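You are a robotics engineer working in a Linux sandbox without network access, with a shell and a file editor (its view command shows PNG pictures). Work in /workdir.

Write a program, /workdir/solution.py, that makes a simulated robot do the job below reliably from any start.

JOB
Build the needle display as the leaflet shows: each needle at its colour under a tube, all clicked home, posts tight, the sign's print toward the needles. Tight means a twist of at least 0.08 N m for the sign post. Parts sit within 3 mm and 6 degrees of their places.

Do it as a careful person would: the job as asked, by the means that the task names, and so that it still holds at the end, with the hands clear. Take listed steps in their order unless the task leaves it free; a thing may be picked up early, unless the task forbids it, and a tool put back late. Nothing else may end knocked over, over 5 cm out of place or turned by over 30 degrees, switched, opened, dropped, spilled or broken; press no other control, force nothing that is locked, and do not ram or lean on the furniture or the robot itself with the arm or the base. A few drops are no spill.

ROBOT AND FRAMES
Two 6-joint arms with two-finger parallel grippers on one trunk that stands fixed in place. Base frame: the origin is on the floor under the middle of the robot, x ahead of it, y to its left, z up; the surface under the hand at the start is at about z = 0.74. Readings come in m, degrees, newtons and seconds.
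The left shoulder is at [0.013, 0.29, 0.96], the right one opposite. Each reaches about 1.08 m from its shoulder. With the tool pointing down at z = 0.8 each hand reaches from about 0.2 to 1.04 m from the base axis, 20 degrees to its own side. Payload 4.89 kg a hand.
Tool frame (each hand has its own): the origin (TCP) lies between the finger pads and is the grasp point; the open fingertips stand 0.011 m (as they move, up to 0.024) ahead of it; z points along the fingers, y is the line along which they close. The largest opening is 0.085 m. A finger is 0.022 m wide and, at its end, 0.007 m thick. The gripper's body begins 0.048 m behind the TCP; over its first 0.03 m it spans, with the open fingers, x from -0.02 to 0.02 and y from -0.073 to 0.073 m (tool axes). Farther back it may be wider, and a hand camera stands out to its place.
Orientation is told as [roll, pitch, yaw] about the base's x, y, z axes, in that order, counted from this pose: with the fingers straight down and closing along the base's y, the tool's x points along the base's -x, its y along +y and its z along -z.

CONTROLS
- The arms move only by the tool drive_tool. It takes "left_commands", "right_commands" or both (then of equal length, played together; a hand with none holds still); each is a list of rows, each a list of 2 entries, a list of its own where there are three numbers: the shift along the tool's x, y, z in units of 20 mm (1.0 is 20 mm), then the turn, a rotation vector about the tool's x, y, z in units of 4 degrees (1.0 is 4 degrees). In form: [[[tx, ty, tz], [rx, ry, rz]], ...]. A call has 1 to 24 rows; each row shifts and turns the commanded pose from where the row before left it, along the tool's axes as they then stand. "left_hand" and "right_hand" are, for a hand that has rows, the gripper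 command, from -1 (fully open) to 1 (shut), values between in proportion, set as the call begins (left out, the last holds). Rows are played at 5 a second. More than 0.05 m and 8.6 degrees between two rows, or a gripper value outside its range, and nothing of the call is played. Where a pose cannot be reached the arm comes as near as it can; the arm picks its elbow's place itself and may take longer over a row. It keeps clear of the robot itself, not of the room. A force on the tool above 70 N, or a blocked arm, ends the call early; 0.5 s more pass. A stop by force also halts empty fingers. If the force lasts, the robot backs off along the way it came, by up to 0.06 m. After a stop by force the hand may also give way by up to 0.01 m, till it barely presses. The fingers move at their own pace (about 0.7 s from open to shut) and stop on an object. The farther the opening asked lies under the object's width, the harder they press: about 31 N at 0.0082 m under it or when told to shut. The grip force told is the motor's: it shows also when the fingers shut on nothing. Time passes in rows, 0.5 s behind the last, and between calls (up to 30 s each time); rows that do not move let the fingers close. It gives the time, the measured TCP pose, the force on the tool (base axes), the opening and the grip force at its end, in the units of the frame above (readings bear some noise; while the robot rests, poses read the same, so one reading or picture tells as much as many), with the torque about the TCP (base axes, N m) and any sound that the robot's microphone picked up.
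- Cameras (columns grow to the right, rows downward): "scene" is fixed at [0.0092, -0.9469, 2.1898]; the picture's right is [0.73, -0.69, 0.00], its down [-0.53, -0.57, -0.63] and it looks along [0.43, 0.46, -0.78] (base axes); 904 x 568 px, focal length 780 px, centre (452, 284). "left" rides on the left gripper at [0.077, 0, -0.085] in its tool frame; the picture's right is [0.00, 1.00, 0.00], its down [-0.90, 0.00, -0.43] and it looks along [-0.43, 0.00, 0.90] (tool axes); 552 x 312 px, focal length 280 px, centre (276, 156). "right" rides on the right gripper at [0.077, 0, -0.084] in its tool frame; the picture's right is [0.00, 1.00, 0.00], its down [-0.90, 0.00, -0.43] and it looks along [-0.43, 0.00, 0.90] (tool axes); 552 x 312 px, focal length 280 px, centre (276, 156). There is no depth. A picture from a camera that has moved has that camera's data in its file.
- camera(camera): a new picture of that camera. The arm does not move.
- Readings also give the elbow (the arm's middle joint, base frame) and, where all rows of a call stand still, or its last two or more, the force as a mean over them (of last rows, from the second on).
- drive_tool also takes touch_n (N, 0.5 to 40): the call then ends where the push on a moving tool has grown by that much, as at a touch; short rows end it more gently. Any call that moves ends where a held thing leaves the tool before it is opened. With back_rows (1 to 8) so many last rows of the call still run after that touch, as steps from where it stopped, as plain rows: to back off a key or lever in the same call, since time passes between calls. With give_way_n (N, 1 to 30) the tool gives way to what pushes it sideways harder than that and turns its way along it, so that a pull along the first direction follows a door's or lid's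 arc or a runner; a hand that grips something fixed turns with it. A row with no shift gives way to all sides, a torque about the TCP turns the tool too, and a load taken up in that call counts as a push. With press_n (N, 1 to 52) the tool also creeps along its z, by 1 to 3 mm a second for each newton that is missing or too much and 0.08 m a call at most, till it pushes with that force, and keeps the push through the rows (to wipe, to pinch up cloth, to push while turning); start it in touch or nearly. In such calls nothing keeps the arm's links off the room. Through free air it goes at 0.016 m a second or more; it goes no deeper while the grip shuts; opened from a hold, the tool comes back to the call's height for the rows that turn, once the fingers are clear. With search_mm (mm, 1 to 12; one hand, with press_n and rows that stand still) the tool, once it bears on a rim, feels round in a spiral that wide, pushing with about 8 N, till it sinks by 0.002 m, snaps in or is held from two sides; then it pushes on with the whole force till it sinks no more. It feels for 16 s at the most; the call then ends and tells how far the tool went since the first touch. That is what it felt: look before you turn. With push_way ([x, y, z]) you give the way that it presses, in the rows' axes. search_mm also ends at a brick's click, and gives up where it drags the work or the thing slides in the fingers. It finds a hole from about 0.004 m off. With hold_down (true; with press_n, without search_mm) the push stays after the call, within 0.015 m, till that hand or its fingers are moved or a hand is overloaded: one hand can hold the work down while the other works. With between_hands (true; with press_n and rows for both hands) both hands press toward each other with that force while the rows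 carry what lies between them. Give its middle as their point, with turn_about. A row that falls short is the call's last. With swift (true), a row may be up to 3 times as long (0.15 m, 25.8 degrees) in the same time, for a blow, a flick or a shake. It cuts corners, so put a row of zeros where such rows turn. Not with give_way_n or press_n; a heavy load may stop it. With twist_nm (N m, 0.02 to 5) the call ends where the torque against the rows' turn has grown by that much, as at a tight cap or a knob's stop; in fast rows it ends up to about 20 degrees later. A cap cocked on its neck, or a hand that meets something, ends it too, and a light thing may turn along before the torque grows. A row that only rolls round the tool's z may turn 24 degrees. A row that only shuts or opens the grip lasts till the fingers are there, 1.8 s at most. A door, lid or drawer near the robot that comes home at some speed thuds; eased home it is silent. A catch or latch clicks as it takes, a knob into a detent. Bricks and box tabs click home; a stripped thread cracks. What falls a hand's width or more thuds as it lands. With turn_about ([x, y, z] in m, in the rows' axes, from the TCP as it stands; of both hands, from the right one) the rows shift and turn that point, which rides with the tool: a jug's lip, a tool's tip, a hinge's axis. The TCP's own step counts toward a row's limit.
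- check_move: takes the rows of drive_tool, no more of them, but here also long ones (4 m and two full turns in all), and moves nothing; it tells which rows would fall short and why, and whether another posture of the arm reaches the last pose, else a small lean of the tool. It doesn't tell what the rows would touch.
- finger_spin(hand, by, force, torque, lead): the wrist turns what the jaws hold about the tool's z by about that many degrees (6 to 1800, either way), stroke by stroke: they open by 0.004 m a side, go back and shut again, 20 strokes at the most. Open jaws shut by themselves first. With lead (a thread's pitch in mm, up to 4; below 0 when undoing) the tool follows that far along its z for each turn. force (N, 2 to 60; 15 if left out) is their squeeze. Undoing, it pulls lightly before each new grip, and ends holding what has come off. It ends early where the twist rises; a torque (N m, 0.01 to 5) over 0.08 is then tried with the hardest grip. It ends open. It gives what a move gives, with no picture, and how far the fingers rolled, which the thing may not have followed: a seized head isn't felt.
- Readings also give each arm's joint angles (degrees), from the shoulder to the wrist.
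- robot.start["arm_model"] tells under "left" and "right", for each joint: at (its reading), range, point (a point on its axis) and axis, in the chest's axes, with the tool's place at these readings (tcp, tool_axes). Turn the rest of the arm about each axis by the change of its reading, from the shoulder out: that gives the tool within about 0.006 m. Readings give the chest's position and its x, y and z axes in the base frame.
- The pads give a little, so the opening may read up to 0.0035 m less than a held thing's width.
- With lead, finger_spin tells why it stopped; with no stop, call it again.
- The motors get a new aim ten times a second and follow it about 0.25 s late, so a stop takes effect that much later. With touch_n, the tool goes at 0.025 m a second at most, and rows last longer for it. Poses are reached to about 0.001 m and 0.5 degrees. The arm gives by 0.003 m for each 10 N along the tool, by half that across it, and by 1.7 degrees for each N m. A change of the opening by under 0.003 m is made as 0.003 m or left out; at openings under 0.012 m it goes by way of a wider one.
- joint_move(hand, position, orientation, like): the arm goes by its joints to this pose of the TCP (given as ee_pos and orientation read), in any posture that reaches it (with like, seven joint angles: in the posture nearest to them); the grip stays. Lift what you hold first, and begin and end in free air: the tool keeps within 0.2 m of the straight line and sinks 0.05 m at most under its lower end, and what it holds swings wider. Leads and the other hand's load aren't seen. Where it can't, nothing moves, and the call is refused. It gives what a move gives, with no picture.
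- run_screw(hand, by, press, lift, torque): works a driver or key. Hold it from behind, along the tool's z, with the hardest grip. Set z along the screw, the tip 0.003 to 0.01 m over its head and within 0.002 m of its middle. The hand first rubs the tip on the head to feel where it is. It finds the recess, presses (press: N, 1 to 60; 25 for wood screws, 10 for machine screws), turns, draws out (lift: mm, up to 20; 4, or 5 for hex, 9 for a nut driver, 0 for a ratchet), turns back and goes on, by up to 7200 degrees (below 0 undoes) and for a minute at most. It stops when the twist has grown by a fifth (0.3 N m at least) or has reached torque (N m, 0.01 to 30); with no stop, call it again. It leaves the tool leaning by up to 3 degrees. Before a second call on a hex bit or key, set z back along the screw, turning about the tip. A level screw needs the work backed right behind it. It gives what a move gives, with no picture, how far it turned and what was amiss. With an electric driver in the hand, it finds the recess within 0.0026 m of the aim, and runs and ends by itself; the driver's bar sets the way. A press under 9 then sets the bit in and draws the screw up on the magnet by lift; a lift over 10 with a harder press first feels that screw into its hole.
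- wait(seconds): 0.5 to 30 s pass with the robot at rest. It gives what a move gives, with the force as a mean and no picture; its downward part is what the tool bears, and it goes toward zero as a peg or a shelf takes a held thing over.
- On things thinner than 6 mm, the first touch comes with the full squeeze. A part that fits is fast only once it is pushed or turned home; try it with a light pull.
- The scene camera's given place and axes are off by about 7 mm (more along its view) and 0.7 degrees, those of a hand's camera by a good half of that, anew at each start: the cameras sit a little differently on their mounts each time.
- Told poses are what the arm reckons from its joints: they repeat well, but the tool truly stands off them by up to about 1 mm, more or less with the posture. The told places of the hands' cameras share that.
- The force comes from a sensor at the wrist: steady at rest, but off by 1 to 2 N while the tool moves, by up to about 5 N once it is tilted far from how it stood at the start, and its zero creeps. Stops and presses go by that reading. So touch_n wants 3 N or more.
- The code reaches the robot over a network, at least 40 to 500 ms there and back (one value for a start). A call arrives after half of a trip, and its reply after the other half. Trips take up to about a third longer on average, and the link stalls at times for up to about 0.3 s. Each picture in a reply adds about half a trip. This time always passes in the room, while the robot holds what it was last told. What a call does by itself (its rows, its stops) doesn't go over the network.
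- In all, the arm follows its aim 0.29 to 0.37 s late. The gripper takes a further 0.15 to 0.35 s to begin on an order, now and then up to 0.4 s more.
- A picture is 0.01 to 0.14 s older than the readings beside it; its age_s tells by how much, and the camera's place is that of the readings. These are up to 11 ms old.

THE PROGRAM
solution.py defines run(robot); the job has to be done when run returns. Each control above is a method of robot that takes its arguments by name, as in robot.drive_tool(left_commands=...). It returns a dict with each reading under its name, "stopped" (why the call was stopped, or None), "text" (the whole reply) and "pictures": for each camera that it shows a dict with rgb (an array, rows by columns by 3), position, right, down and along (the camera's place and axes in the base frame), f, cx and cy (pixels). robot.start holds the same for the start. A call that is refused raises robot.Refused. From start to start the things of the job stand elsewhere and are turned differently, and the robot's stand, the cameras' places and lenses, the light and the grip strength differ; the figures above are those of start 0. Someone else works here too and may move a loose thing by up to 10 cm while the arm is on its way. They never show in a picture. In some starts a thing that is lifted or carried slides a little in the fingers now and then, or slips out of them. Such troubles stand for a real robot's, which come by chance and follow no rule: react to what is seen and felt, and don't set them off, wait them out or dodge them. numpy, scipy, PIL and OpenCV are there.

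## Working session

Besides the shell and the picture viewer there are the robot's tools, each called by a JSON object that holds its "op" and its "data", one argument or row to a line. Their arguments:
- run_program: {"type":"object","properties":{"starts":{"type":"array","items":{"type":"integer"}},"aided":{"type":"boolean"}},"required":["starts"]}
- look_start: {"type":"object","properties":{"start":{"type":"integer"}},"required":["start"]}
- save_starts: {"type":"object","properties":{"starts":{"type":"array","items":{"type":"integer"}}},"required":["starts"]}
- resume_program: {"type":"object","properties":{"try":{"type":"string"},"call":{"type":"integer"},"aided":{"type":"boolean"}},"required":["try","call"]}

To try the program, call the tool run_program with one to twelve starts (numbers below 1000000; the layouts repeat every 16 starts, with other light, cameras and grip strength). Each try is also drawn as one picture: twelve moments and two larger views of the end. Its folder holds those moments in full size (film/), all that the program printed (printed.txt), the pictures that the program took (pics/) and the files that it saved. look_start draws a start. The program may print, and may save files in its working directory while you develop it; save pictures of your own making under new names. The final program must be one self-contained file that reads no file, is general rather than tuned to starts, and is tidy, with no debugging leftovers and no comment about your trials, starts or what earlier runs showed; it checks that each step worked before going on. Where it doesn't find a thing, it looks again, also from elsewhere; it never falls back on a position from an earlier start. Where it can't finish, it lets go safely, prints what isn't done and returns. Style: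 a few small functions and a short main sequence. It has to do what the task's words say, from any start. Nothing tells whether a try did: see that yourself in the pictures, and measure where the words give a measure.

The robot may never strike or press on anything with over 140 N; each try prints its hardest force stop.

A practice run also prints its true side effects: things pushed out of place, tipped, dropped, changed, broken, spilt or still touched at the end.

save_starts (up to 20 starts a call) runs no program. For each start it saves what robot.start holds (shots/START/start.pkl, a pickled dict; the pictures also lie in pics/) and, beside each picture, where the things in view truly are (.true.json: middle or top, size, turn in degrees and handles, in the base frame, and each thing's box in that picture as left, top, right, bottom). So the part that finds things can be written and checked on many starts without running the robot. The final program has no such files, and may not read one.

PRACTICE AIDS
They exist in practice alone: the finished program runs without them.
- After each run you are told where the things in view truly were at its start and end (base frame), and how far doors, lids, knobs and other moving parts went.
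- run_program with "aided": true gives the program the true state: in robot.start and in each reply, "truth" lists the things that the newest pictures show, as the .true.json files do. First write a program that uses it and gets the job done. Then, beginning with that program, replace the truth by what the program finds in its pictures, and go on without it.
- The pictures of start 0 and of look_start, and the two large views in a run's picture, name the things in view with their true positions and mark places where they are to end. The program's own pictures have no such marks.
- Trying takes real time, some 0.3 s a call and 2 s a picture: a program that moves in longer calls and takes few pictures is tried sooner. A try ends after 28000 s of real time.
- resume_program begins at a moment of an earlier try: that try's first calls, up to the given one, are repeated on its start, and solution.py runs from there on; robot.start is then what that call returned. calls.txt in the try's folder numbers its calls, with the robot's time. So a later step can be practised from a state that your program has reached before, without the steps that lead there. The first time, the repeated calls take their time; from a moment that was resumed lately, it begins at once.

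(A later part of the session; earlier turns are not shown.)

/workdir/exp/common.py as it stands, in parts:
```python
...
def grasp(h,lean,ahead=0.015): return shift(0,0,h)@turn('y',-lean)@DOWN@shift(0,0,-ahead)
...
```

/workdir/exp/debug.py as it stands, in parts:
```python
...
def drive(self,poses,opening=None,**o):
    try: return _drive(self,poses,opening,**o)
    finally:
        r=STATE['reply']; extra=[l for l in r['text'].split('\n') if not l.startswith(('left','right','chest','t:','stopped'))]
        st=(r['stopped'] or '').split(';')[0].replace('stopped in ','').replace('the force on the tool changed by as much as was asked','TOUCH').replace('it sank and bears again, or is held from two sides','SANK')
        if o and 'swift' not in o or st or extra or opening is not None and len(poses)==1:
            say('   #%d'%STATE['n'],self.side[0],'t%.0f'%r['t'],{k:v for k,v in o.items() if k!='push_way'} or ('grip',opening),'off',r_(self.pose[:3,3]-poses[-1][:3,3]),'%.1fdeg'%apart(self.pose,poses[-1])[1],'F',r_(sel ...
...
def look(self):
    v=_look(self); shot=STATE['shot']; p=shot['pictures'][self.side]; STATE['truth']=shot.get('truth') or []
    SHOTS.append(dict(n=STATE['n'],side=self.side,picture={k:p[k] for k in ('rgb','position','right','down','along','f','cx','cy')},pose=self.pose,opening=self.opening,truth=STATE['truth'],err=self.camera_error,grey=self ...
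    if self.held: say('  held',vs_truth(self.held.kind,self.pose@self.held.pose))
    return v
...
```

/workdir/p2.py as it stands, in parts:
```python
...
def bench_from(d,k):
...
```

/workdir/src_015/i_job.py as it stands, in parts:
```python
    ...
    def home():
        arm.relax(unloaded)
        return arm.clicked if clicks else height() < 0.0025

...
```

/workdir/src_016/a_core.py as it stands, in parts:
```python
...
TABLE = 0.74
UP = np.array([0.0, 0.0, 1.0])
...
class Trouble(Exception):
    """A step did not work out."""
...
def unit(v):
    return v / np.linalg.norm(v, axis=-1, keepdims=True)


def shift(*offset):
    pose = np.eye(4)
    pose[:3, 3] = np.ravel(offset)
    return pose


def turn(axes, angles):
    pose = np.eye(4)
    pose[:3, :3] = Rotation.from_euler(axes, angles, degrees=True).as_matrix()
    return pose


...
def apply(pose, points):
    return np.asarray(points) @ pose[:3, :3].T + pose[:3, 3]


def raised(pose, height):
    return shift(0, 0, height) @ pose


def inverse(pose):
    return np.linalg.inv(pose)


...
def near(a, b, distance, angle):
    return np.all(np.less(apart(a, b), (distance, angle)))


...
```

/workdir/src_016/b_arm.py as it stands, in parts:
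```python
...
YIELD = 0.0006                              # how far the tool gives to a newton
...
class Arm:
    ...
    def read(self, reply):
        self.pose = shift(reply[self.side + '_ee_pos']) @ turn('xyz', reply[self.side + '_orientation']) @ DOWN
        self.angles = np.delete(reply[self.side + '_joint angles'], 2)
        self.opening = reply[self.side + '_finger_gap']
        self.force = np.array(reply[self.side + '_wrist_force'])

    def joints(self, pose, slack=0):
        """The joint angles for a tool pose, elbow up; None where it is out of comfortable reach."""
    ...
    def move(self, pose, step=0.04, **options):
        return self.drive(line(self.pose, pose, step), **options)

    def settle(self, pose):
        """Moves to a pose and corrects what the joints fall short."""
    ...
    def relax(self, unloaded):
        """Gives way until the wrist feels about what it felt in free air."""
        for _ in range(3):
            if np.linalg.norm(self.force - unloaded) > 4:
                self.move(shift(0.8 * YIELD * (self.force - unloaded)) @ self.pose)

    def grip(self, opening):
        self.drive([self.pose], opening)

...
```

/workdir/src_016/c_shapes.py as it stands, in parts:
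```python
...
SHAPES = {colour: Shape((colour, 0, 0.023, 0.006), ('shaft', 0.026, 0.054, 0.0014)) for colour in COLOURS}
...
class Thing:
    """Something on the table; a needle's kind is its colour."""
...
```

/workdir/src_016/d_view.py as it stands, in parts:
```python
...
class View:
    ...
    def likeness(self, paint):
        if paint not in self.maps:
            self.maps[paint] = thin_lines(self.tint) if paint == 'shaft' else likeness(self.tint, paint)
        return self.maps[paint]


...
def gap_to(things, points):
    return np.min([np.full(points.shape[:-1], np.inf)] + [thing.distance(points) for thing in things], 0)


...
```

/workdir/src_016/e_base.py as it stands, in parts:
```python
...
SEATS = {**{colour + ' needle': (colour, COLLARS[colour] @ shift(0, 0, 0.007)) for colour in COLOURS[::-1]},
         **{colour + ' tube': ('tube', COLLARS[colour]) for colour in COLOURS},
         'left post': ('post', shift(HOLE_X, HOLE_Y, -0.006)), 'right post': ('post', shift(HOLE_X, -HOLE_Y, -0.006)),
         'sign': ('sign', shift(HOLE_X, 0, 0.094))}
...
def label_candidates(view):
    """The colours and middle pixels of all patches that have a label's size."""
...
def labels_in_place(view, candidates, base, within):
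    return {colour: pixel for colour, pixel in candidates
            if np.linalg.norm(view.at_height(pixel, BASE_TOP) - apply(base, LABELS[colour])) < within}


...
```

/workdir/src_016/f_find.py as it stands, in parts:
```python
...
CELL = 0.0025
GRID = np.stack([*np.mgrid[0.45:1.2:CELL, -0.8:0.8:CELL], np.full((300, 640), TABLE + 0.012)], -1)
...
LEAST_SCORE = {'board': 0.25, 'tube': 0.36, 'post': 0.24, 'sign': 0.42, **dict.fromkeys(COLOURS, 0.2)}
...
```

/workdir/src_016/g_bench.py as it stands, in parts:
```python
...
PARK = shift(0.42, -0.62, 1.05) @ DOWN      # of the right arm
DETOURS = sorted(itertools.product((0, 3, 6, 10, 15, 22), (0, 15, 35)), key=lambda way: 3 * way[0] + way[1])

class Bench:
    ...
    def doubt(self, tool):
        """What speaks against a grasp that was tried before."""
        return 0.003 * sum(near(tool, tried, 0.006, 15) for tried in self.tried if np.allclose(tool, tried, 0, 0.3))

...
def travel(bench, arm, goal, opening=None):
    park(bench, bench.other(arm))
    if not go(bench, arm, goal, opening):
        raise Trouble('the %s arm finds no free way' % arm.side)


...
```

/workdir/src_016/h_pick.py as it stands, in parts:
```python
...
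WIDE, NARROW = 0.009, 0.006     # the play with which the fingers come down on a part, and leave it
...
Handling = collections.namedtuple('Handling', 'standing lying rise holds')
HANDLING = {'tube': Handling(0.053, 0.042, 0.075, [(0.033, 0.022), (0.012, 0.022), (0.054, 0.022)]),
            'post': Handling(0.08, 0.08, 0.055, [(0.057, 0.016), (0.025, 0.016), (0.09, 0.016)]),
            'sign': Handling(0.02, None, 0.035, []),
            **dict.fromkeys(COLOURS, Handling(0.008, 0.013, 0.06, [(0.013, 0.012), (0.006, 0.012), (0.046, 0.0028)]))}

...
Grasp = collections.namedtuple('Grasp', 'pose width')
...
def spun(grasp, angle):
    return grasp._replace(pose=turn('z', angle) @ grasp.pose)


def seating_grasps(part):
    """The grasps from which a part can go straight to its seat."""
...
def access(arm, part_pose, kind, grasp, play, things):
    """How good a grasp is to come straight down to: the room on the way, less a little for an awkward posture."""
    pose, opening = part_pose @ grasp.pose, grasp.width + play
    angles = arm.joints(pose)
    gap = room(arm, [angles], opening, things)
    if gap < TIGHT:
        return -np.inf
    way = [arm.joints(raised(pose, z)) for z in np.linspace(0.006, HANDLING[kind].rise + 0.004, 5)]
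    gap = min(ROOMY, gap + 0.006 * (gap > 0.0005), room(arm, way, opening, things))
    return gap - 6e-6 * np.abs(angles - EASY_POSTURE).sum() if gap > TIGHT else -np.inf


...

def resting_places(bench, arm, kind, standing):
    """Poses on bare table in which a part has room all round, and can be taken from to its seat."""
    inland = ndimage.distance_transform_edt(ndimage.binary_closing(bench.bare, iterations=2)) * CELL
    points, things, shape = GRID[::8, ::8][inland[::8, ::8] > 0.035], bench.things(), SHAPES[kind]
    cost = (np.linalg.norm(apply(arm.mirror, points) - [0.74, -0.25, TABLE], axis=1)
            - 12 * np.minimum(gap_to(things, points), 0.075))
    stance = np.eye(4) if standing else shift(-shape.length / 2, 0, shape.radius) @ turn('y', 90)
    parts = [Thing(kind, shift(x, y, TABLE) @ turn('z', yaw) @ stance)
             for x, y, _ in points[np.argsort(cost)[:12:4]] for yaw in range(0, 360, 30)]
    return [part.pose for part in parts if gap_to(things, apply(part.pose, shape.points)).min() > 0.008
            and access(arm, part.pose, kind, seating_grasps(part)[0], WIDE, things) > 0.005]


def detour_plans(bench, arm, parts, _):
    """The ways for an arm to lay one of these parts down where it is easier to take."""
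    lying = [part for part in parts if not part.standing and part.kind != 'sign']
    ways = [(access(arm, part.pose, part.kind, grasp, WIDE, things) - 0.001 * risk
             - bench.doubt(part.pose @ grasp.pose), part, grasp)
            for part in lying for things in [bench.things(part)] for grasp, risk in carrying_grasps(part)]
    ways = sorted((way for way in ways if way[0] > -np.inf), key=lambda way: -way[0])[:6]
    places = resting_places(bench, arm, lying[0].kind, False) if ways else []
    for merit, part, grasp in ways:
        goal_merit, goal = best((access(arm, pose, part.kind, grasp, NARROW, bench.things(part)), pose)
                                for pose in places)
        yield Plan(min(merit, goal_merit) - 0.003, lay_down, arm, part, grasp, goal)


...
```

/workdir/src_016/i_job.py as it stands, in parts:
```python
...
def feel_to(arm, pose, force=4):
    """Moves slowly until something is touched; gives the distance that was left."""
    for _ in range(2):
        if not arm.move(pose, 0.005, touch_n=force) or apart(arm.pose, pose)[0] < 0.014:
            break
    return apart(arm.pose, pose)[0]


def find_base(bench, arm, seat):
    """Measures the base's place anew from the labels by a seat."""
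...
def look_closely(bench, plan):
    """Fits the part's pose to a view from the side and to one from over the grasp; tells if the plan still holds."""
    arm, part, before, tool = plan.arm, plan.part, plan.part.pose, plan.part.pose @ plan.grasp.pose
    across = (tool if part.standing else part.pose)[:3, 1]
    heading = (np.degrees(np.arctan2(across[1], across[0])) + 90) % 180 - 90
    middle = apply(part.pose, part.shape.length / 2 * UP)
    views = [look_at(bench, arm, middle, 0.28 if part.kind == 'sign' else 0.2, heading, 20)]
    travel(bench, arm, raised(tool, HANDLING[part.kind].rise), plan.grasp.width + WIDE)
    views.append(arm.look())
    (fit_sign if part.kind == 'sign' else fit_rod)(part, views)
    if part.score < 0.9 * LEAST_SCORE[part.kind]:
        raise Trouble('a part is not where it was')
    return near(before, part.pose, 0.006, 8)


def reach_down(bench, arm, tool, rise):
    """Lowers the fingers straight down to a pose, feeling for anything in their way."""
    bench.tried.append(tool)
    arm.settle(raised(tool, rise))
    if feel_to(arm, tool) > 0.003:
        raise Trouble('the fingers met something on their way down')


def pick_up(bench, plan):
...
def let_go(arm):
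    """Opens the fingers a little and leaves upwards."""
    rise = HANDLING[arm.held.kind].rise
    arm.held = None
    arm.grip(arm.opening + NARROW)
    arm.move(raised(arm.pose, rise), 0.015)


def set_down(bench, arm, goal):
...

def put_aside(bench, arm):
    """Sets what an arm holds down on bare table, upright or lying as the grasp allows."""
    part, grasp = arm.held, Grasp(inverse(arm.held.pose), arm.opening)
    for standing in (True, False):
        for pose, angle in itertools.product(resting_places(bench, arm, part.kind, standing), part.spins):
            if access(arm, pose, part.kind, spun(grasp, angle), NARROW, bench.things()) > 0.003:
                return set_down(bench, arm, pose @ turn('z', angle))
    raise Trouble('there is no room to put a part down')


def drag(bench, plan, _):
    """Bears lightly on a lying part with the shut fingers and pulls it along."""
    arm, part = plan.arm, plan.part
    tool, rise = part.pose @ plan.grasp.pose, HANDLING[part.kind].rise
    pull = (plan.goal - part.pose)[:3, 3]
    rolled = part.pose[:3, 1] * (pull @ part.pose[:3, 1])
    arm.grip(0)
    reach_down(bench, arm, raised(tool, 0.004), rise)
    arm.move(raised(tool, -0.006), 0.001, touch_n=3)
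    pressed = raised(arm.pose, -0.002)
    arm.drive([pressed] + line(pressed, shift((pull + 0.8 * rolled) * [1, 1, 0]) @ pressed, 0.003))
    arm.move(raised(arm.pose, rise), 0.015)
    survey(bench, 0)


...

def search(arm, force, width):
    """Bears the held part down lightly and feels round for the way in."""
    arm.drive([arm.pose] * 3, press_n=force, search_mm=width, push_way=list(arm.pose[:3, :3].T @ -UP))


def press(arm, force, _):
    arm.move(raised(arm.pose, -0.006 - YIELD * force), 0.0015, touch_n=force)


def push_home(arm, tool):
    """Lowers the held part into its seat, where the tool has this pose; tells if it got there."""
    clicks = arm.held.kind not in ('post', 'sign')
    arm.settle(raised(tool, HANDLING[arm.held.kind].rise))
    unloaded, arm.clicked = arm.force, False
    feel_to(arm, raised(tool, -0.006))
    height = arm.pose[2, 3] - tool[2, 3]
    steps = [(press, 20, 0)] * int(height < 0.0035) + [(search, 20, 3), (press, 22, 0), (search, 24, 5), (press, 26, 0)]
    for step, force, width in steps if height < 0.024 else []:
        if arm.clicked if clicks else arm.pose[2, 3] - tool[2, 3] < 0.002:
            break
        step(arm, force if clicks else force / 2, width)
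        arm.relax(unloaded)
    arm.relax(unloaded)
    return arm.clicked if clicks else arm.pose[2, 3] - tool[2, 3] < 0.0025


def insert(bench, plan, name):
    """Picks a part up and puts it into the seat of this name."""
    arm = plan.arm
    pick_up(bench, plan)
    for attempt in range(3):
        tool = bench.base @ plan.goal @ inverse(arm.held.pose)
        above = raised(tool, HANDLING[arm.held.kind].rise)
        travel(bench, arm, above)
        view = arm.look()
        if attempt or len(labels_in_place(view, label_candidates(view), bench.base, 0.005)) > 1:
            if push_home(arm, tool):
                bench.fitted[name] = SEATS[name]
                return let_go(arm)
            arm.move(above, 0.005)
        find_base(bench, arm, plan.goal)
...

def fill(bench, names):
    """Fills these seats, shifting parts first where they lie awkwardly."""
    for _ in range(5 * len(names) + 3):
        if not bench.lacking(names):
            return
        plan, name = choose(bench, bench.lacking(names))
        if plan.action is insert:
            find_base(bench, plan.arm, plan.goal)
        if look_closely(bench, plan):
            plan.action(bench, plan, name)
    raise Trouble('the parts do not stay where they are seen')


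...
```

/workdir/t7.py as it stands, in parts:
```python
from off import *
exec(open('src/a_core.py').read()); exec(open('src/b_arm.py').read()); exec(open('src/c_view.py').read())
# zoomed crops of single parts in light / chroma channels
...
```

```bash
cd /workdir && cat > /tmp/ed1.py <<'EOF'
import re
def sub(f,a,b):
    s=open(f).read(); assert s.count(a)==1,(f,a,s.count(a)); open(f,'w').write(s.replace(a,b))
# 1 memory
sub('src/d_view.py',"""        if paint not in self.maps:
""","""        if paint not in self.maps:
            self.maps = dict(list(self.maps.items())[-2:])
""")
# 2
sub('src/h_pick.py',"0.9 * LEAST_SCORE[part.kind]","0.65 * LEAST_SCORE[part.kind]")
# 3
sub('src/a_core.py',"""def inverse(pose):""",'''def backed(tool, distance):
    """A tool pose drawn up so that the pads stay in their planes."""
    return shift(distance * unit(UP - tool[2, 1] * tool[:3, 1])) @ tool


def inverse(pose):''')
sub('src/h_pick.py',"way = [arm.joints(raised(pose, z)) for z","way = [arm.joints(backed(pose, z)) for z")
sub('src/h_pick.py',"travel(bench, arm, raised(tool, HANDLING[part.kind].rise), plan.grasp.width + WIDE)","travel(bench, arm, backed(tool, HANDLING[part.kind].rise), plan.grasp.width + WIDE)")
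sub('src/h_pick.py',"""    arm.settle(raised(tool, rise))
    if feel_to""","""    arm.settle(backed(tool, rise))
    if feel_to""")
sub('src/h_pick.py',"""    arm.grip(arm.opening + NARROW)
    arm.move(raised(arm.pose, rise), 0.015)""","""    arm.grip(arm.opening + NARROW)
    arm.move(backed(arm.pose, rise), 0.015)""")
sub('src/g_bench.py',"""        return 0.003 * sum(near(tool, tried, 0.006, 15) for tried in self.tried if np.allclose(tool, tried, 0, 0.3))""",
"""        alike = np.abs(np.reshape(self.tried, (-1, 4, 4))[:, :3] * [1, 1, 1, 0] * tool[:3]).sum(1)""")
s=open('src/g_bench.py').read()
s=s.replace("""        alike = np.abs(np.reshape(self.tried, (-1, 4, 4))[:, :3] * [1, 1, 1, 0] * tool[:3]).sum(1)""",
"""        return 0.003 * sum(np.linalg.norm(tool[:3, 3] - tried[:3, 3]) < 0.006
                           and np.abs(np.diag(tool.T @ tried)[:3]).min() > 0.965 for tried in self.tried)""")
open('src/g_bench.py','w').write(s)
# 4
sub('src/h_pick.py',"Handling(0.008, 0.013, 0.06,","Handling(0.008, 0.0155, 0.06,")
# 7
sub('src/g_bench.py',"key=lambda way: 3 * way[0] + way[1])","key=sum)")
EOF
python3 /tmp/ed1.py && grep -n "stroke lean\|H\[" -m3 runs/016_start33/log.txt; for d in 33 36 39 41 42 43 44 45; do echo == $d; grep -A14 "choose left_post\|choose right_post\|choose sign" runs/016_start$d/log.txt | grep "touch_n\|press_n\|home\|HOME\|choose" | cut -c1-200; done
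```

```text
== 33
#740 choose left_post right insert from [876.0,-231.0,802.0] stand lean 35 w 16 merit 7.1
   #751 r t2176 {'touch_n': 4} off [-0.1,-0.3,0.3] 0.6deg F [0.4,-1.6,0.0] T [0.08,0.07,0.09] gap 24.4 
   #763 r t2204 {'touch_n': 4} off [-0.1,1.2,6.4] 0.3deg F [0.1,-1.0,1.0] T [0.05,0.09,0.09] gap 15.6 row 13: TOUCH
  home [-0.1,1.2,0.4]
   #777 l t2242 {'touch_n': 4} off [0.0,0.0,-0.0] 0.3deg F [0.2,-0.4,0.8] T [0.04,0.02,0.0] gap 25.2 
#813 choose right_post right insert from [865.0,-172.0,802.0] stand lean 15 w 16 merit 7.5
   #826 r t2392 {'touch_n': 4} off [-0.3,-0.4,0.9] 0.4deg F [-0.2,-0.8,0.5] T [0.0,0.01,0.0] gap 24.7 
   #832 r t2404 {'touch_n': 4} off [-0.2,-0.5,9.7] 0.3deg F [-0.5,-0.6,0.7] T [0.15,0.04,0.03] gap 16.1 row 13: TOUCH
   #833 r t2411 {'press_n': 10.0, 'search_mm': 3} off [-0.3,1.0,-4.2] 0.3deg F [0.7,0.4,0.6] T [0.09,-0.01,0.02] gap 16.1 row 3: SANK the right went: [-0.0004, 0.0008, -0.004]
  home [-0.5,0.5,-0.5]
   #844 r t2436 {'touch_n': 4} off [-0.1,0.1,0.1] 0.1deg F [-0.5,-0.9,0.5] T [0.06,-0.08,0.0] gap 24.7 
#880 choose sign right insert from [621.0,-55.0,757.0] stand lean 25 w 20 merit 6.8
   #891 r t2576 {'touch_n': 4} off [0.0,0.2,0.6] 0.4deg F [-0.5,-0.1,0.4] T [-0.06,-0.06,-0.01] gap 28.3 
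   #902 r t2609 {'touch_n': 4} off [-0.3,0.6,19.8] 0.3deg F [0.7,0.9,-1.1] T [0.22,0.11,0.07] gap 20.0 row 7: TOUCH
   #903 r t2611 {'touch_n': 4} off [-0.1,0.7,6.5] 0.3deg F [1.7,2.2,-0.4] T [0.04,0.09,0.08] gap 20.0 row 4: TOUCH
  home [-0.1,0.7,0.5]
== 36
#510 choose left_post right insert from [924.0,-283.0,802.0] stand lean 25 w 16 merit 7.3
   #518 r t1571 {'touch_n': 4} off [0.3,-0.0,-0.1] 0.3deg F [-1.2,0.6,2.4] T [-0.12,0.02,-0.02] gap 25.2 
   #528 r t1597 {'touch_n': 4} off [0.6,0.4,7.5] 0.2deg F [-1.5,2.2,0.5] T [-0.16,-0.13,-0.08] gap 15.6 row 13: TOUCH
  home [0.6,0.4,1.5]
   #538 l t1632 {'touch_n': 4} off [0.1,0.2,-0.3] 0.2deg F [-1.3,0.2,-0.5] T [-0.01,-0.17,-0.01] gap 25.2 
#574 choose right_post right insert from [941.0,-340.0,802.0] stand lean 15 w 16 merit 7.6
   #588 r t1796 {'touch_n': 4} off [0.4,0.1,0.1] 0.4deg F [-0.9,0.5,2.3] T [-0.09,-0.01,0.01] gap 25.2 
   #598 r t1819 {'touch_n': 4} off [0.8,-1.1,10.9] 0.4deg F [-1.2,0.3,3.5] T [-0.06,-0.01,0.0] gap 15.6 row 13: TOUCH
   #599 r t1828 {'press_n': 10.0, 'search_mm': 3} off [0.0,2.8,-5.0] 0.4deg F [-0.5,-0.1,3.7] T [-0.09,0.03,-0.01] gap 15.1 row 3: SANK the right went: [0.0002, 0.0025, -0.0051]
  home [0.8,1.7,-0.1]
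#644 choose sign right insert from [670.0,-59.0,757.0] stand lean 25 w 20 merit 6.9
   #652 r t1987 {'touch_n': 4} off [0.4,-0.7,-0.4] 0.2deg F [0.1,-0.5,2.4] T [-0.13,0.05,0.05] gap 28.8 
#706 choose sign right insert from [672.0,-59.0,757.0] stand lean 10 w 20 merit 6.9
   #720 r t2157 {'touch_n': 4} off [-0.2,-0.1,-0.0] 0.5deg F [-0.6,-0.6,2.2] T [-0.01,-0.05,0.02] gap 29.3 
   #733 r t2191 {'touch_n': 4} off [0.4,-0.2,6.3] 0.3deg F [-0.6,-0.2,3.1] T [-0.1,-0.06,0.0] gap 19.9 row 9: TOUCH
  home [0.4,-0.2,0.3]
== 39
#557 choose left_post right insert from [873.0,-279.0,802.0] stand lean 25 w 16 merit 7.3
   #568 r t1654 {'touch_n': 4} off [0.3,-0.2,-0.2] 0.1deg F [-0.4,-0.2,1.5] T [0.01,0.05,0.0] gap 25.2 
   #581 r t1682 {'touch_n': 4} off [0.0,0.4,6.1] 0.4deg F [-0.5,0.0,2.5] T [0.03,-0.14,0.03] gap 15.6 row 13: TOUCH
  home [0.0,0.4,0.1]
   #591 l t1715 {'touch_n': 4} off [-0.1,0.1,0.4] 0.1deg F [1.3,0.3,0.2] T [-0.03,0.17,0.0] gap 25.2 
#627 choose right_post right insert from [890.0,-337.0,802.0] stand lean 15 w 16 merit 7.6
   #638 r t1866 {'touch_n': 4} off [0.2,0.1,0.6] 0.1deg F [0.2,-0.3,0.8] T [0.04,0.06,0.01] gap 24.4 
   #651 r t1891 {'touch_n': 4} off [-0.2,0.6,6.4] 0.4deg F [-0.7,-0.6,1.3] T [0.08,-0.14,0.05] gap 15.6 row 13: TOUCH
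  home [-0.2,0.6,0.4]
   #661 r t1910 {'touch_n': 4} off [-0.1,-0.4,-0.7] 0.3deg F [-0.2,-0.9,0.7] T [0.13,-0.02,0.01] gap 24.4 
#697 choose sign right insert from [664.0,-56.0,757.0] stand lean 25 w 20 merit 6.9
   #707 r t2042 {'touch_n': 4} off [-0.1,0.1,0.5] 0.1deg F [-0.5,-1.9,1.2] T [0.15,-0.09,0.0] gap 28.4 
   #720 r t2074 {'touch_n': 4} off [0.4,0.8,5.8] 0.2deg F [-0.6,-1.5,2.0] T [0.08,-0.1,-0.05] gap 20.0 row 9: TOUCH
  home [0.4,0.8,-0.2]
== 41
#421 choose left_post right insert from [921.0,-241.0,802.0] stand lean 35 w 16 merit 7.1
   #432 r t1240 {'touch_n': 4} off [0.3,-0.0,0.0] 0.1deg F [-0.6,1.7,1.8] T [-0.24,0.07,-0.13] gap 25.3 
   #445 r t1268 {'touch_n': 4} off [0.5,-0.3,7.1] 0.2deg F [-2.1,-0.8,-0.6] T [-0.42,0.03,-0.17] gap 15.6 row 13: TOUCH
  home [0.5,-0.3,1.1]
   #456 l t1304 {'touch_n': 4} off [0.1,0.0,-0.0] 0.1deg F [-0.3,0.3,-0.3] T [-0.04,-0.05,0.01] gap 25.3 
#492 choose right_post right insert from [891.0,-189.0,802.0] stand lean 15 w 16 merit 7.5
   #503 r t1458 {'touch_n': 4} off [-0.6,0.0,-0.3] 0.3deg F [-0.7,1.4,2.1] T [-0.17,-0.05,-0.04] gap 24.4 
   #509 r t1469 {'touch_n': 4} off [0.4,-0.8,6.3] 0.2deg F [-0.7,0.6,3.0] T [-0.13,-0.08,-0.04] gap 16.1 row 13: TOUCH
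  home [0.4,-0.8,0.3]
   #519 r t1495 {'touch_n': 4} off [-0.1,-0.2,-0.7] 0.5deg F [-0.6,0.4,1.4] T [-0.04,-0.1,-0.01] gap 24.9 
#555 choose sign left insert from [642.0,92.0,757.0] stand lean 10 w 20 merit 6.9
   #566 l t1641 {'touch_n': 4} off [0.2,0.6,-0.0] 0.3deg F [-0.2,1.3,-0.7] T [-0.17,-0.03,-0.02] gap 28.4 
   #579 l t1676 {'touch_n': 4} off [0.2,-0.2,20.3] 0.3deg F [-0.2,-0.2,-1.6] T [0.02,-0.04,0.0] gap 20.0 row 7: TOUCH
   #580 l t1678 {'touch_n': 4} off [0.1,0.9,15.1] 0.3deg F [0.2,0.8,-2.3] T [-0.01,0.04,0.0] gap 20.0 row 4: TOUCH
   #581 l t1684 {'press_n': 10.0, 'search_mm': 3} off [2.2,-0.5,-9.4] 2.0deg F [-0.1,-0.6,0.8] T [-0.07,0.04,0.0] gap 20.0 row 3: SANK the left went: [0.0019, -0.0003, -0.0084]
  home [2.3,0.4,-0.3]
== 42
#440 choose left_post right insert from [907.0,-421.0,802.0] stand lean 15 w 16 merit 7.3
   #448 r t1249 {'touch_n': 4} off [0.1,0.0,0.5] 0.5deg F [0.0,-1.0,1.2] T [0.14,0.04,0.04] gap 25.2 
   #461 r t1280 {'touch_n': 4} off [-0.2,-0.2,6.4] 0.2deg F [1.0,-1.4,1.4] T [0.16,0.03,0.07] gap 16.1 row 13: TOUCH
  home [-0.2,-0.2,0.4]
   #471 l t1314 {'touch_n': 4} off [0.1,-0.2,0.1] 0.2deg F [-0.8,-1.7,-0.1] T [0.23,-0.16,0.01] gap 24.8 
#507 choose right_post right insert from [929.0,-365.0,802.0] stand lean 15 w 16 merit 7.6
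   #518 r t1463 {'touch_n': 4} off [-0.1,-0.2,0.6] 0.4deg F [0.5,-0.8,1.4] T [0.1,0.12,0.04] gap 25.5 
   #528 r t1488 {'touch_n': 4} off [0.5,-0.1,6.0] 0.1deg F [-0.1,-1.1,0.7] T [0.13,0.0,0.04] gap 15.7 row 13: TOUCH
  home [0.5,-0.1,-0.0]
   #537 r t1505 {'touch_n': 4} off [-0.0,0.6,-0.3] 0.3deg F [0.9,-0.7,0.8] T [0.08,0.15,0.0] gap 24.5 
#573 choose sign right insert from [704.0,-4.0,757.0] stand lean 10 w 20 merit 7.0
   #583 r t1637 {'touch_n': 4} off [0.1,0.1,-1.0] 0.4deg F [0.8,-0.3,0.3] T [0.03,0.12,0.02] gap 29.7 
   #593 r t1663 {'touch_n': 4} off [1.2,0.1,6.3] 0.3deg F [1.1,-0.1,1.1] T [0.05,0.11,0.02] gap 19.9 row 9: TOUCH
  home [1.2,0.1,0.3]
== 43
#410 choose left_post right insert from [996.0,-288.0,802.0] stand lean 25 w 16 merit 7.2
   #421 r t1298 {'touch_n': 4} off [-0.3,-1.5,-1.3] 0.5deg F [-0.2,-0.1,0.2] T [-0.01,-0.03,0.0] gap 25.2 
   #431 r t1326 {'touch_n': 4} off [0.4,0.4,6.3] 0.3deg F [-0.5,0.1,1.4] T [-0.02,-0.05,0.0] gap 15.7 row 13: TOUCH
  home [0.4,0.4,0.3]
   #444 l t1368 {'touch_n': 4} off [0.1,-0.1,-0.1] 0.3deg F [-0.4,0.2,0.4] T [-0.01,-0.04,0.01] gap 25.2 
#480 choose right_post right insert from [1019.0,-343.0,802.0] stand lean 25 w 16 merit 7.4
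   #492 r t1535 {'touch_n': 4} off [-0.4,-0.4,0.6] 0.6deg F [-0.5,-0.6,-0.4] T [0.05,-0.07,0.02] gap 24.4 
   #502 r t1560 {'touch_n': 4} off [-0.0,1.1,6.2] 0.1deg F [-0.3,0.0,0.4] T [-0.06,-0.12,0.02] gap 15.9 row 13: TOUCH
  home [-0.0,1.1,0.2]
   #512 r t1582 {'touch_n': 4} off [0.2,-0.1,-0.4] 0.0deg F [-0.1,-0.2,1.3] T [0.02,-0.04,0.0] gap 24.9 
#548 choose sign left insert from [666.0,26.0,757.0] stand lean 25 w 20 merit 6.9
   #559 l t1741 {'touch_n': 4} off [-0.3,0.3,0.6] 0.3deg F [-1.3,-0.3,0.8] T [0.12,-0.14,0.07] gap 28.4 
   #570 l t1773 {'touch_n': 4} off [0.2,-0.3,6.5] 0.1deg F [-1.7,-0.4,0.9] T [0.13,-0.19,0.09] gap 20.0 row 9: TOUCH
  home [0.2,-0.3,0.5]
== 44
#550 choose left_post right insert from [903.0,-274.0,802.0] stand lean 25 w 16 merit 7.2
   #561 r t1773 {'touch_n': 4} off [-0.4,-0.3,-0.3] 0.2deg F [-0.1,0.9,0.7] T [-0.07,-0.02,-0.02] gap 25.4 
   #573 r t1807 {'touch_n': 4} off [-0.0,-0.0,10.9] 0.2deg F [-1.3,0.6,-0.7] T [-0.05,-0.2,-0.06] gap 15.6 row 13: TOUCH
   #574 r t1812 {'press_n': 10.0, 'search_mm': 3} off [-0.7,0.1,-4.7] 0.7deg F [0.9,2.7,0.2] T [-0.12,-0.03,-0.05] gap 15.6 row 3: SANK the right went: [-0.0004, -0.0001, -0.0001]
  home [-0.7,0.1,0.2]
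#620 choose right_post right insert from [920.0,-331.0,802.0] stand lean 15 w 16 merit 7.6
   #633 r t2022 {'touch_n': 4} off [-0.2,-0.1,-0.1] 0.5deg F [-0.2,1.0,0.4] T [-0.1,-0.06,-0.01] gap 25.7 
   #639 r t2036 {'touch_n': 4} off [0.1,-1.3,6.5] 0.2deg F [-0.3,0.4,-2.0] T [-0.06,-0.09,-0.01] gap 15.6 row 13: TOUCH
  home [0.1,-1.3,0.5]
   #649 r t2059 {'touch_n': 4} off [-0.2,0.4,-0.1] 0.1deg F [0.8,0.0,0.6] T [0.0,0.11,0.07] gap 24.6 
#685 choose sign right insert from [726.0,-23.0,757.0] stand lean 25 w 20 merit 6.8
   #696 r t2212 {'touch_n': 4} off [-0.0,0.3,0.5] 0.1deg F [-1.2,-0.9,1.3] T [0.23,-0.16,0.14] gap 29.6 
   #709 r t2254 {'touch_n': 4} off [-0.4,-0.3,21.3] 0.2deg F [-0.8,0.9,-0.3] T [-0.2,-0.06,0.0] gap 19.9 row 7: TOUCH
   #710 r t2256 {'touch_n': 4} off [-0.6,-0.6,21.0] 0.2deg F [-1.0,0.9,-0.2] T [-0.22,-0.04,0.02] gap 19.9 row 3: TOUCH
   #711 r t2260 {'press_n': 10.0, 'search_mm': 3} off [-0.8,-0.2,-14.8] 0.3deg F [0.0,0.2,0.2] T [0.0,0.02,0.04] gap 19.9 row 3: SANK the right went: [-0.0011, -0.0004, -0.0146]
  home [-1.4,-0.8,0.2]
== 45
#373 choose left_post right insert from [922.0,-303.0,802.0] stand lean 25 w 16 merit 7.2
   #384 r t1160 {'touch_n': 4} off [0.1,0.0,-0.5] 0.1deg F [-0.3,1.8,-2.5] T [-0.24,-0.17,-0.11] gap 25.2 
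   #397 r t1193 {'touch_n': 4} off [-0.8,0.5,11.1] 0.3deg F [-0.5,1.8,-1.2] T [-0.14,-0.27,-0.1] gap 16.0 row 13: TOUCH
   #398 r t1211 {'press_n': 10.0, 'search_mm': 3} off [0.2,-2.8,-1.7] 1.0deg F [-0.2,4.2,4.3] T [0.06,-0.35,-0.13] gap 16.0  the right went: [0.0005, -0.0027, -0.0015]
   #400 r t1216 {'touch_n': 11.0} off [-0.2,0.1,12.6] 0.3deg F [-0.3,2.5,-1.3] T [-0.11,-0.3,-0.12] gap 16.0 row 7: TOUCH
   #401 r t1234 {'press_n': 12.0, 'search_mm': 5} off [2.1,5.8,-1.6] 0.6deg F [-2.4,1.5,3.0] T [-0.13,-0.12,-0.1] gap 15.6  the right went: [0.0015, 0.0057, -0.0018]
  home [1.4,3.9,1.9]
#467 choose left_post right insert from [951.0,-355.0,802.0] stand lean 25 w 16 merit 7.2
   #481 r t1452 {'touch_n': 4} off [0.2,0.1,0.0] 0.3deg F [-0.6,1.8,-2.4] T [-0.22,-0.21,-0.09] gap 25.6 
   #492 r t1481 {'touch_n': 4} off [0.0,0.1,11.3] 0.4deg F [0.2,1.9,-1.8] T [-0.17,-0.2,-0.07] gap 16.0 row 13: TOUCH
   #493 r t1492 {'press_n': 10.0, 'search_mm': 3} off [0.6,-0.9,-5.8] 0.4deg F [-0.1,1.8,-2.1] T [-0.11,-0.18,-0.08] gap 16.0 row 3: SANK the right went: [0.0011, -0.001, -0.0057]
  home [0.6,-0.8,-0.5]
#704 choose right_post right drag from [672.0,111.0,755.0] lie lean 90 w 0 merit -1.3
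  !! #764 choose no part for the right post is to be seen, or to be got atTraceback (most recent call last):
  File "/tmp/ed1.py", line 10, in <module>
    sub('src/h_pick.py',"0.9 * LEAST_SCORE[part.kind]","0.65 * LEAST_SCORE[part.kind]")
    ~~~^^^^^^^^^^^^^^^^^^^^^^^^^^^^^^^^^^^^^^^^^^^^^^^^^^^^^^^^^^^^^^^^^^^^^^^^^^^^^^^^
  File "/tmp/ed1.py", line 3, in sub
    s=open(f).read(); assert s.count(a)==1,(f,a,s.count(a)); open(f,'w').write(s.replace(a,b))
                             ^^^^^^^^^^^^^
AssertionError: ('src/h_pick.py', '0.9 * LEAST_SCORE[part.kind]', 0)
```

```bash
cd /workdir && sed -i "s#sub('src/h_pick.py',\"0.9#sub('src/i_job.py',\"0.9#; s#sub('src/h_pick.py',\"travel#sub('src/i_job.py',\"travel#; s#sub('src/h_pick.py',\"\"\"    arm#sub('src/i_job.py',\"\"\"    arm#" /tmp/ed1.py && python3 - <<'EOF'
s=open('/tmp/ed1.py').read()
a=s.index("# 1 memory"); b=s.index("# 2")
open('/tmp/ed1.py','w').write(s[:a]+s[b:])
EOF
python3 /tmp/ed1.py; diff -r src src_016 | grep -c '^<'; sed -n '/#373 choose/,/#467/p' runs/016_start45/log.txt | cut -c1-220 | head -30; echo; grep -h "held err" runs/016_*/log.txt | awk '{print $3,$5}' | python3 -c "
import sys,numpy as np
L=[l.split() for l in sys.stdin]; E=np.array([eval(l[0]) for l in L]); print(len(E)); print([ (l[0],l[1]) for l,e in zip(L,E) if np.abs(e).max()>2 or abs(eval(l[1].replace('/','-')))>2])"
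```

```text
15
#373 choose left_post right insert from [922.0,-303.0,802.0] stand lean 25 w 16 merit 7.2
  base moved [-0.6,-0.2] yaw -0.08
  close 0.47 moved [-0.2,0.2,0.0] 0.0deg err [-2,-0,-0] tilt 0/0 
   #384 r t1160 {'touch_n': 4} off [0.1,0.0,-0.5] 0.1deg F [-0.3,1.8,-2.5] T [-0.24,-0.17,-0.11] gap 25.2 
   #385 r t1162 ('grip', 0) off [0.0,0.0,0.1] 0.1deg F [-0.2,1.6,-2.4] T [-0.24,-0.17,-0.1] gap 16.0 
  held err [-2,-1,0] tilt 0/0
  held err [-2,0,1] tilt 15/15
  base moved [-0.1,0.1] yaw -0.09
  held err [-1,-1,-0] tilt 0/0
   #397 r t1193 {'touch_n': 4} off [-0.8,0.5,11.1] 0.3deg F [-0.5,1.8,-1.2] T [-0.14,-0.27,-0.1] gap 16.0 row 13: TOUCH
   #398 r t1211 {'press_n': 10.0, 'search_mm': 3} off [0.2,-2.8,-1.7] 1.0deg F [-0.2,4.2,4.3] T [0.06,-0.35,-0.13] gap 16.0  the right went: [0.0005, -0.0027, -0.0015]
   #400 r t1216 {'touch_n': 11.0} off [-0.2,0.1,12.6] 0.3deg F [-0.3,2.5,-1.3] T [-0.11,-0.3,-0.12] gap 16.0 row 7: TOUCH
   #401 r t1234 {'press_n': 12.0, 'search_mm': 5} off [2.1,5.8,-1.6] 0.6deg F [-2.4,1.5,3.0] T [-0.13,-0.12,-0.1] gap 15.6  the right went: [0.0015, 0.0057, -0.0018]
  home [1.4,3.9,1.9]
   #403 r t1237 ('grip', 0.0216) off [-0.5,-0.6,-1.3] 0.0deg F [-0.6,1.7,-2.9] T [-0.15,-0.24,-0.11] gap 21.6 
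  base moved [1.5,0.6] yaw 0.03
  stroke lean 0 rows 25
   #412 l t1272 {'touch_n': 4} off [-0.0,-0.9,-0.9] 0.2deg F [-1.0,0.5,-0.3] T [-0.04,-0.12,0.03] gap 24.4 
   #413 l t1274 ('grip', 0) off [0.0,0.0,0.2] 0.1deg F [-0.8,0.3,0.0] T [-0.01,-0.1,0.03] gap 0.0 
  !! #413 tighten the left post is not in its hole
   #414 l t1276 ('grip', 0.006) off [0.0,0.0,0.1] 0.0deg F [-0.9,0.4,-0.2] T [-0.04,-0.11,0.03] gap 6.0 
   #416 r t1280 ('grip', 0.0276) off [0.2,-0.4,-0.4] 0.0deg F [0.3,1.2,-1.6] T [-0.19,0.06,0.01] gap 27.6 
   #418 r t1283 ('grip', 0.0852) off [0.0,0.0,0.0] 0.0deg F [0.2,1.1,-1.8] T [-0.17,0.03,0.01] gap 85.2 
   #439 l t1330 ('grip', 0.0852) off [-0.2,0.2,0.1] 0.1deg F [-0.9,0.6,-1.4] T [-0.05,-0.11,0.02] gap 85.2 
#459 survey si73 po39 po28_[1030,-54,748] [811.2,0.1]
  inspected
  inspected
#467 choose left_post right insert from [951.0,-355.0,802.0] stand lean 25 w 16 merit 7.2

193
[('[-1,-3,2]', '0/3'), ('[-4,-1,-0]', '28/33'), ('[-1,-3,-2]', '0/5'), ('[-4,-0,-1]', '28/38'), ('[-1,-2,-2]', '0/9'), ('[-5,-0,-5]', '28/31'), ('[0,-0,1]', '0/3'), ('[-1,0,-3]', '0/0'), ('[-0,-1,-3]', '0/0'), ('[-0,1,-0]', '0/4')]
```

```bash
cd /workdir && cat > /tmp/ed2.py <<'EOF'
def sub(f,a,b):
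    s=open(f).read(); assert s.count(a)==1,(f,a,s.count(a)); open(f,'w').write(s.replace(a,b))
def between(f,a,b,new):
    s=open(f).read(); i=s.index(a); j=s.index(b,i); open(f,'w').write(s[:i]+new+s[j:])
between('src/i_job.py',"def search(arm, force, width):","def fill(bench, names):",'''def search(arm, force, width):
    """Bears the held part down lightly and feels round for the way in; tells if it sank."""
    return arm.drive([arm.pose] * 3, press_n=force, search_mm=width, push_way=list(arm.pose[:3, :3].T @ -UP))


def height_over(arm, tool):
    return arm.pose[2, 3] - tool[2, 3]


def click_home(arm, tool):
    """Pushes a needle or a tube into its seat, where the tool has this pose; tells if it clicked."""
    unloaded, arm.clicked = arm.force, False
    feel_to(arm, raised(tool, -0.006))
    for force, width in ((20, 0), (20, 3), (22, 0), (24, 5), (26, 0))[int(height_over(arm, tool) > 0.0035):]:
        if arm.clicked or height_over(arm, tool) > 0.024:
            break
        if width:
            search(arm, force, width)
        else:
            arm.move(raised(arm.pose, -0.006 - YIELD * force), 0.0015, touch_n=force)
        arm.relax(unloaded)
    return arm.clicked


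def find_hole(arm, tool):
    """Dips a post at one spot after the other, ever farther round its hole; tells if it went in."""
    for k in range(32):
        spot = shift(apply(turn('z', 137.5 * k), [0.0008 * np.sqrt(k), 0, 0])) @ tool
        arm.settle(raised(spot, 0.009))
        if feel_to(arm, raised(spot, -0.006)) < 0.0085:
            return True
        arm.move(raised(arm.pose, 0.004))
    return False


def slip_on(arm, tool):
    """Lowers the sign onto the posts' pins; tells if it went all the way."""
    unloaded = arm.force
    sank = feel_to(arm, raised(tool, -0.006)) < 0.0085
    for width in (3, 5, 7):
        if not sank and height_over(arm, tool) < 0.024:
            sank = search(arm, 10, width)
            arm.relax(unloaded)
            sank &= height_over(arm, tool) < 0.0025
    return sank


def hover(bench, arm, goal):
    """Carries the held part to right over its seat; gives the tool's pose for it to be home."""
    tool = bench.base @ goal @ inverse(arm.held.pose)
    travel(bench, arm, raised(tool, HANDLING[arm.held.kind].rise))
    arm.settle(raised(tool, HANDLING[arm.held.kind].rise))
    return tool


def insert(bench, plan, name):
    """Picks a part up and puts it into the seat of this name."""
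    arm, kind = plan.arm, plan.part.kind
    pick_up(bench, plan)
    tool, view = hover(bench, arm, plan.goal), arm.look()
    if not labels_in_place(view, label_candidates(view), bench.base, 0.005):
        find_base(bench, arm, plan.goal)
        tool = hover(bench, arm, plan.goal)
    if not {'post': find_hole, 'sign': slip_on}.get(kind, click_home)(arm, tool):
        arm.move(raised(tool, HANDLING[kind].rise), 0.005)
        raise Trouble('the %s did not go into its seat' % name)
    bench.fitted[name] = SEATS[name]
    let_go(arm)


''')
between('src/i_job.py',"def put_aside(bench, arm):","def drag(",'''def put_aside(bench, arm):
    """Sets what an arm holds down on bare table, upright or lying as the part and the grasp allow."""
    part, grasp, things = arm.held, Grasp(inverse(arm.held.pose), arm.opening), bench.things()
    for standing in (False,) if part.kind == 'post' else (True, False):
        for pose, angle in itertools.product(resting_places(bench, arm, part.kind, standing), part.spins):
            if access(arm, raised(pose, 0.008), part.kind, spun(grasp, angle), NARROW, things) > 0.002:
                return set_down(bench, arm, pose @ turn('z', angle))
    raise Trouble('there is no room to put a part down')


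''')
between('src/h_pick.py',"def resting_places(","def detour_plans(",'''def inland(area, points):
    """How deep these points lie within an area of the table."""
    cells = (points - GRID[0, 0])[..., :2] / CELL
    return ndimage.map_coordinates(ndimage.distance_transform_edt(area) * CELL, np.moveaxis(cells, -1, 0), order=0)


def resting_places(bench, arm, kind, standing):
    """Poses on bare table in which a part has room all round, and can be taken from to its seat."""
    bare, things, shape = ndimage.binary_closing(bench.bare, iterations=2), bench.things(), SHAPES[kind]
    table, points = ndimage.binary_fill_holes(bare), GRID[::8, ::8].reshape(-1, 3)
    points = points[inland(bare, points) > 0.035]
    cost = (np.linalg.norm(apply(arm.mirror, points) - [0.74, -0.25, TABLE], axis=1)
            - 12 * np.minimum(gap_to(things, points), 0.075) - 12 * np.minimum(inland(table, points), 0.08))
    stance = np.eye(4) if standing else shift(-shape.length / 2, 0, shape.radius) @ turn('y', 90)
    poses = np.array([shift(x, y, TABLE) @ turn('z', yaw) @ stance
                      for x, y, _ in points[np.argsort(cost)[:24:4]] for yaw in range(0, 360, 30)])
    outlines = np.array([apply(pose, shape.points) for pose in poses])
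    free = (gap_to(things, outlines).min(1) > 0.008) & (inland(table, outlines).min(1) > 0.015)
    return [pose for pose in poses[free]
            if access(arm, pose, kind, seating_grasps(Thing(kind, pose))[0], WIDE, things) > 0.005][:24]


''')
EOF
python3 /tmp/ed2.py
sed -i "s/^wrap('push_home',\(.*\)$/for _n in ('click_home','find_hole','slip_on'): wrap(_n,\1/" exp/debug.py; grep -n click_home exp/debug.py
cat > /tmp/rp.py <<'EOF'
import sys; sys.path.insert(0,'.')
from p2 import *
for d,k in (('016_start33',0),('016_start44',0),('016_start45',2)):
    b,V,T=bench_from(d,k)
    for arm in b.arms:
        for kind,st in (('tube',False),('post',False),('sign',True),('blue',True)):
            t0=time.time(); P=resting_places(b,arm,kind,st); print(d,arm.side,kind,len(P),{tuple(np.round(apply(p,SHAPES[kind].length/2*UP)[:2],2).tolist()) for p in P},'%.1fs'%(time.time()-t0))
    cv2.imwrite('view/bare_%s.png'%d,np.uint8(b.bare[::-1,::-1])*128+np.uint8(ndimage.binary_fill_holes(ndimage.binary_closing(b.bare,iterations=2))[::-1,::-1])*100)
cv2.imwrite('view/w.png',np.vstack([cv2.imread(f) for f in sorted(glob.glob('view/bare_016*'))]))
EOF
export OMP_NUM_THREADS=1; time python3 /tmp/rp.py
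```

```text
55:for _n in ('click_home','find_hole','slip_on'): wrap(_n,after=lambda r,m,a,tool:say('  home' if r else '  !! NOT HOME',r_(a.pose[:3,3]-tool[:3,3])))
016_start33 left tube 24 {(0.73, 0.24), (0.71, 0.28), (0.75, 0.28)} 1.3s
016_start33 left post 24 {(0.73, 0.24), (0.71, 0.28), (0.75, 0.28)} 1.3s
016_start33 left sign 14 {(0.69, 0.24), (0.69, 0.2), (0.73, 0.24), (0.71, 0.3), (0.71, 0.28), (0.75, 0.28)} 0.5s
016_start33 left blue 24 {(0.73, 0.24), (0.71, 0.28), (0.75, 0.28)} 1.6s
016_start33 right tube 24 {(0.87, -0.44), (0.87, -0.36), (0.87, -0.42), (0.91, -0.34), (0.95, -0.32), (0.87, -0.4)} 0.9s
016_start33 right post 24 {(0.87, -0.44), (0.87, -0.36), (0.87, -0.42), (0.91, -0.34), (0.95, -0.32), (0.87, -0.4)} 1.0s
016_start33 right sign 11 {(0.87, -0.44), (0.87, -0.36), (0.87, -0.42), (0.91, -0.34), (0.95, -0.32), (0.87, -0.4)} 0.4s
016_start33 right blue 24 {(0.87, -0.4), (0.87, -0.36), (0.91, -0.34)} 1.4s
016_start44 left tube 24 {(0.69, 0.26), (0.67, 0.22), (0.71, 0.26), (0.67, 0.24)} 1.1s
016_start44 left post 24 {(0.69, 0.26), (0.67, 0.22), (0.71, 0.26), (0.67, 0.24)} 1.8s
016_start44 left sign 2 {(0.69, 0.34)} 0.3s
016_start44 left blue 24 {(0.69, 0.26), (0.71, 0.26), (0.67, 0.24)} 2.0s
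016_start44 right tube 24 {(0.67, -0.18), (0.91, -0.48), (0.91, -0.46), (0.67, -0.16)} 1.0s
016_start44 right post 24 {(0.67, -0.18), (0.91, -0.48), (0.91, -0.46), (0.67, -0.16)} 0.9s
016_start44 right sign 4 {(0.91, -0.48), (0.91, -0.46)} 0.3s
016_start44 right blue 24 {(0.67, -0.18), (0.91, -0.46), (0.67, -0.16)} 1.5s
016_start45 left tube 24 {(0.73, 0.24), (0.71, 0.22), (0.71, 0.3)} 1.3s
016_start45 left post 24 {(0.73, 0.24), (0.71, 0.22), (0.71, 0.3)} 1.3s
016_start45 left sign 12 {(0.73, 0.24), (0.71, 0.22), (0.71, 0.3), (0.73, 0.26), (0.71, 0.36)} 0.4s
016_start45 left blue 24 {(0.73, 0.24), (0.71, 0.22), (0.71, 0.3)} 1.7s
016_start45 right tube 24 {(0.71, -0.22), (0.73, -0.2), (0.67, -0.26)} 1.3s
016_start45 right post 24 {(0.71, -0.22), (0.73, -0.2), (0.67, -0.26)} 1.5s
016_start45 right sign 0 set() 0.3s
016_start45 right blue 24 {(0.71, -0.22), (0.73, -0.2), (0.67, -0.26)} 2.0s
real	2m6.676s
user	2m3.559s
sys	0m3.418s
```

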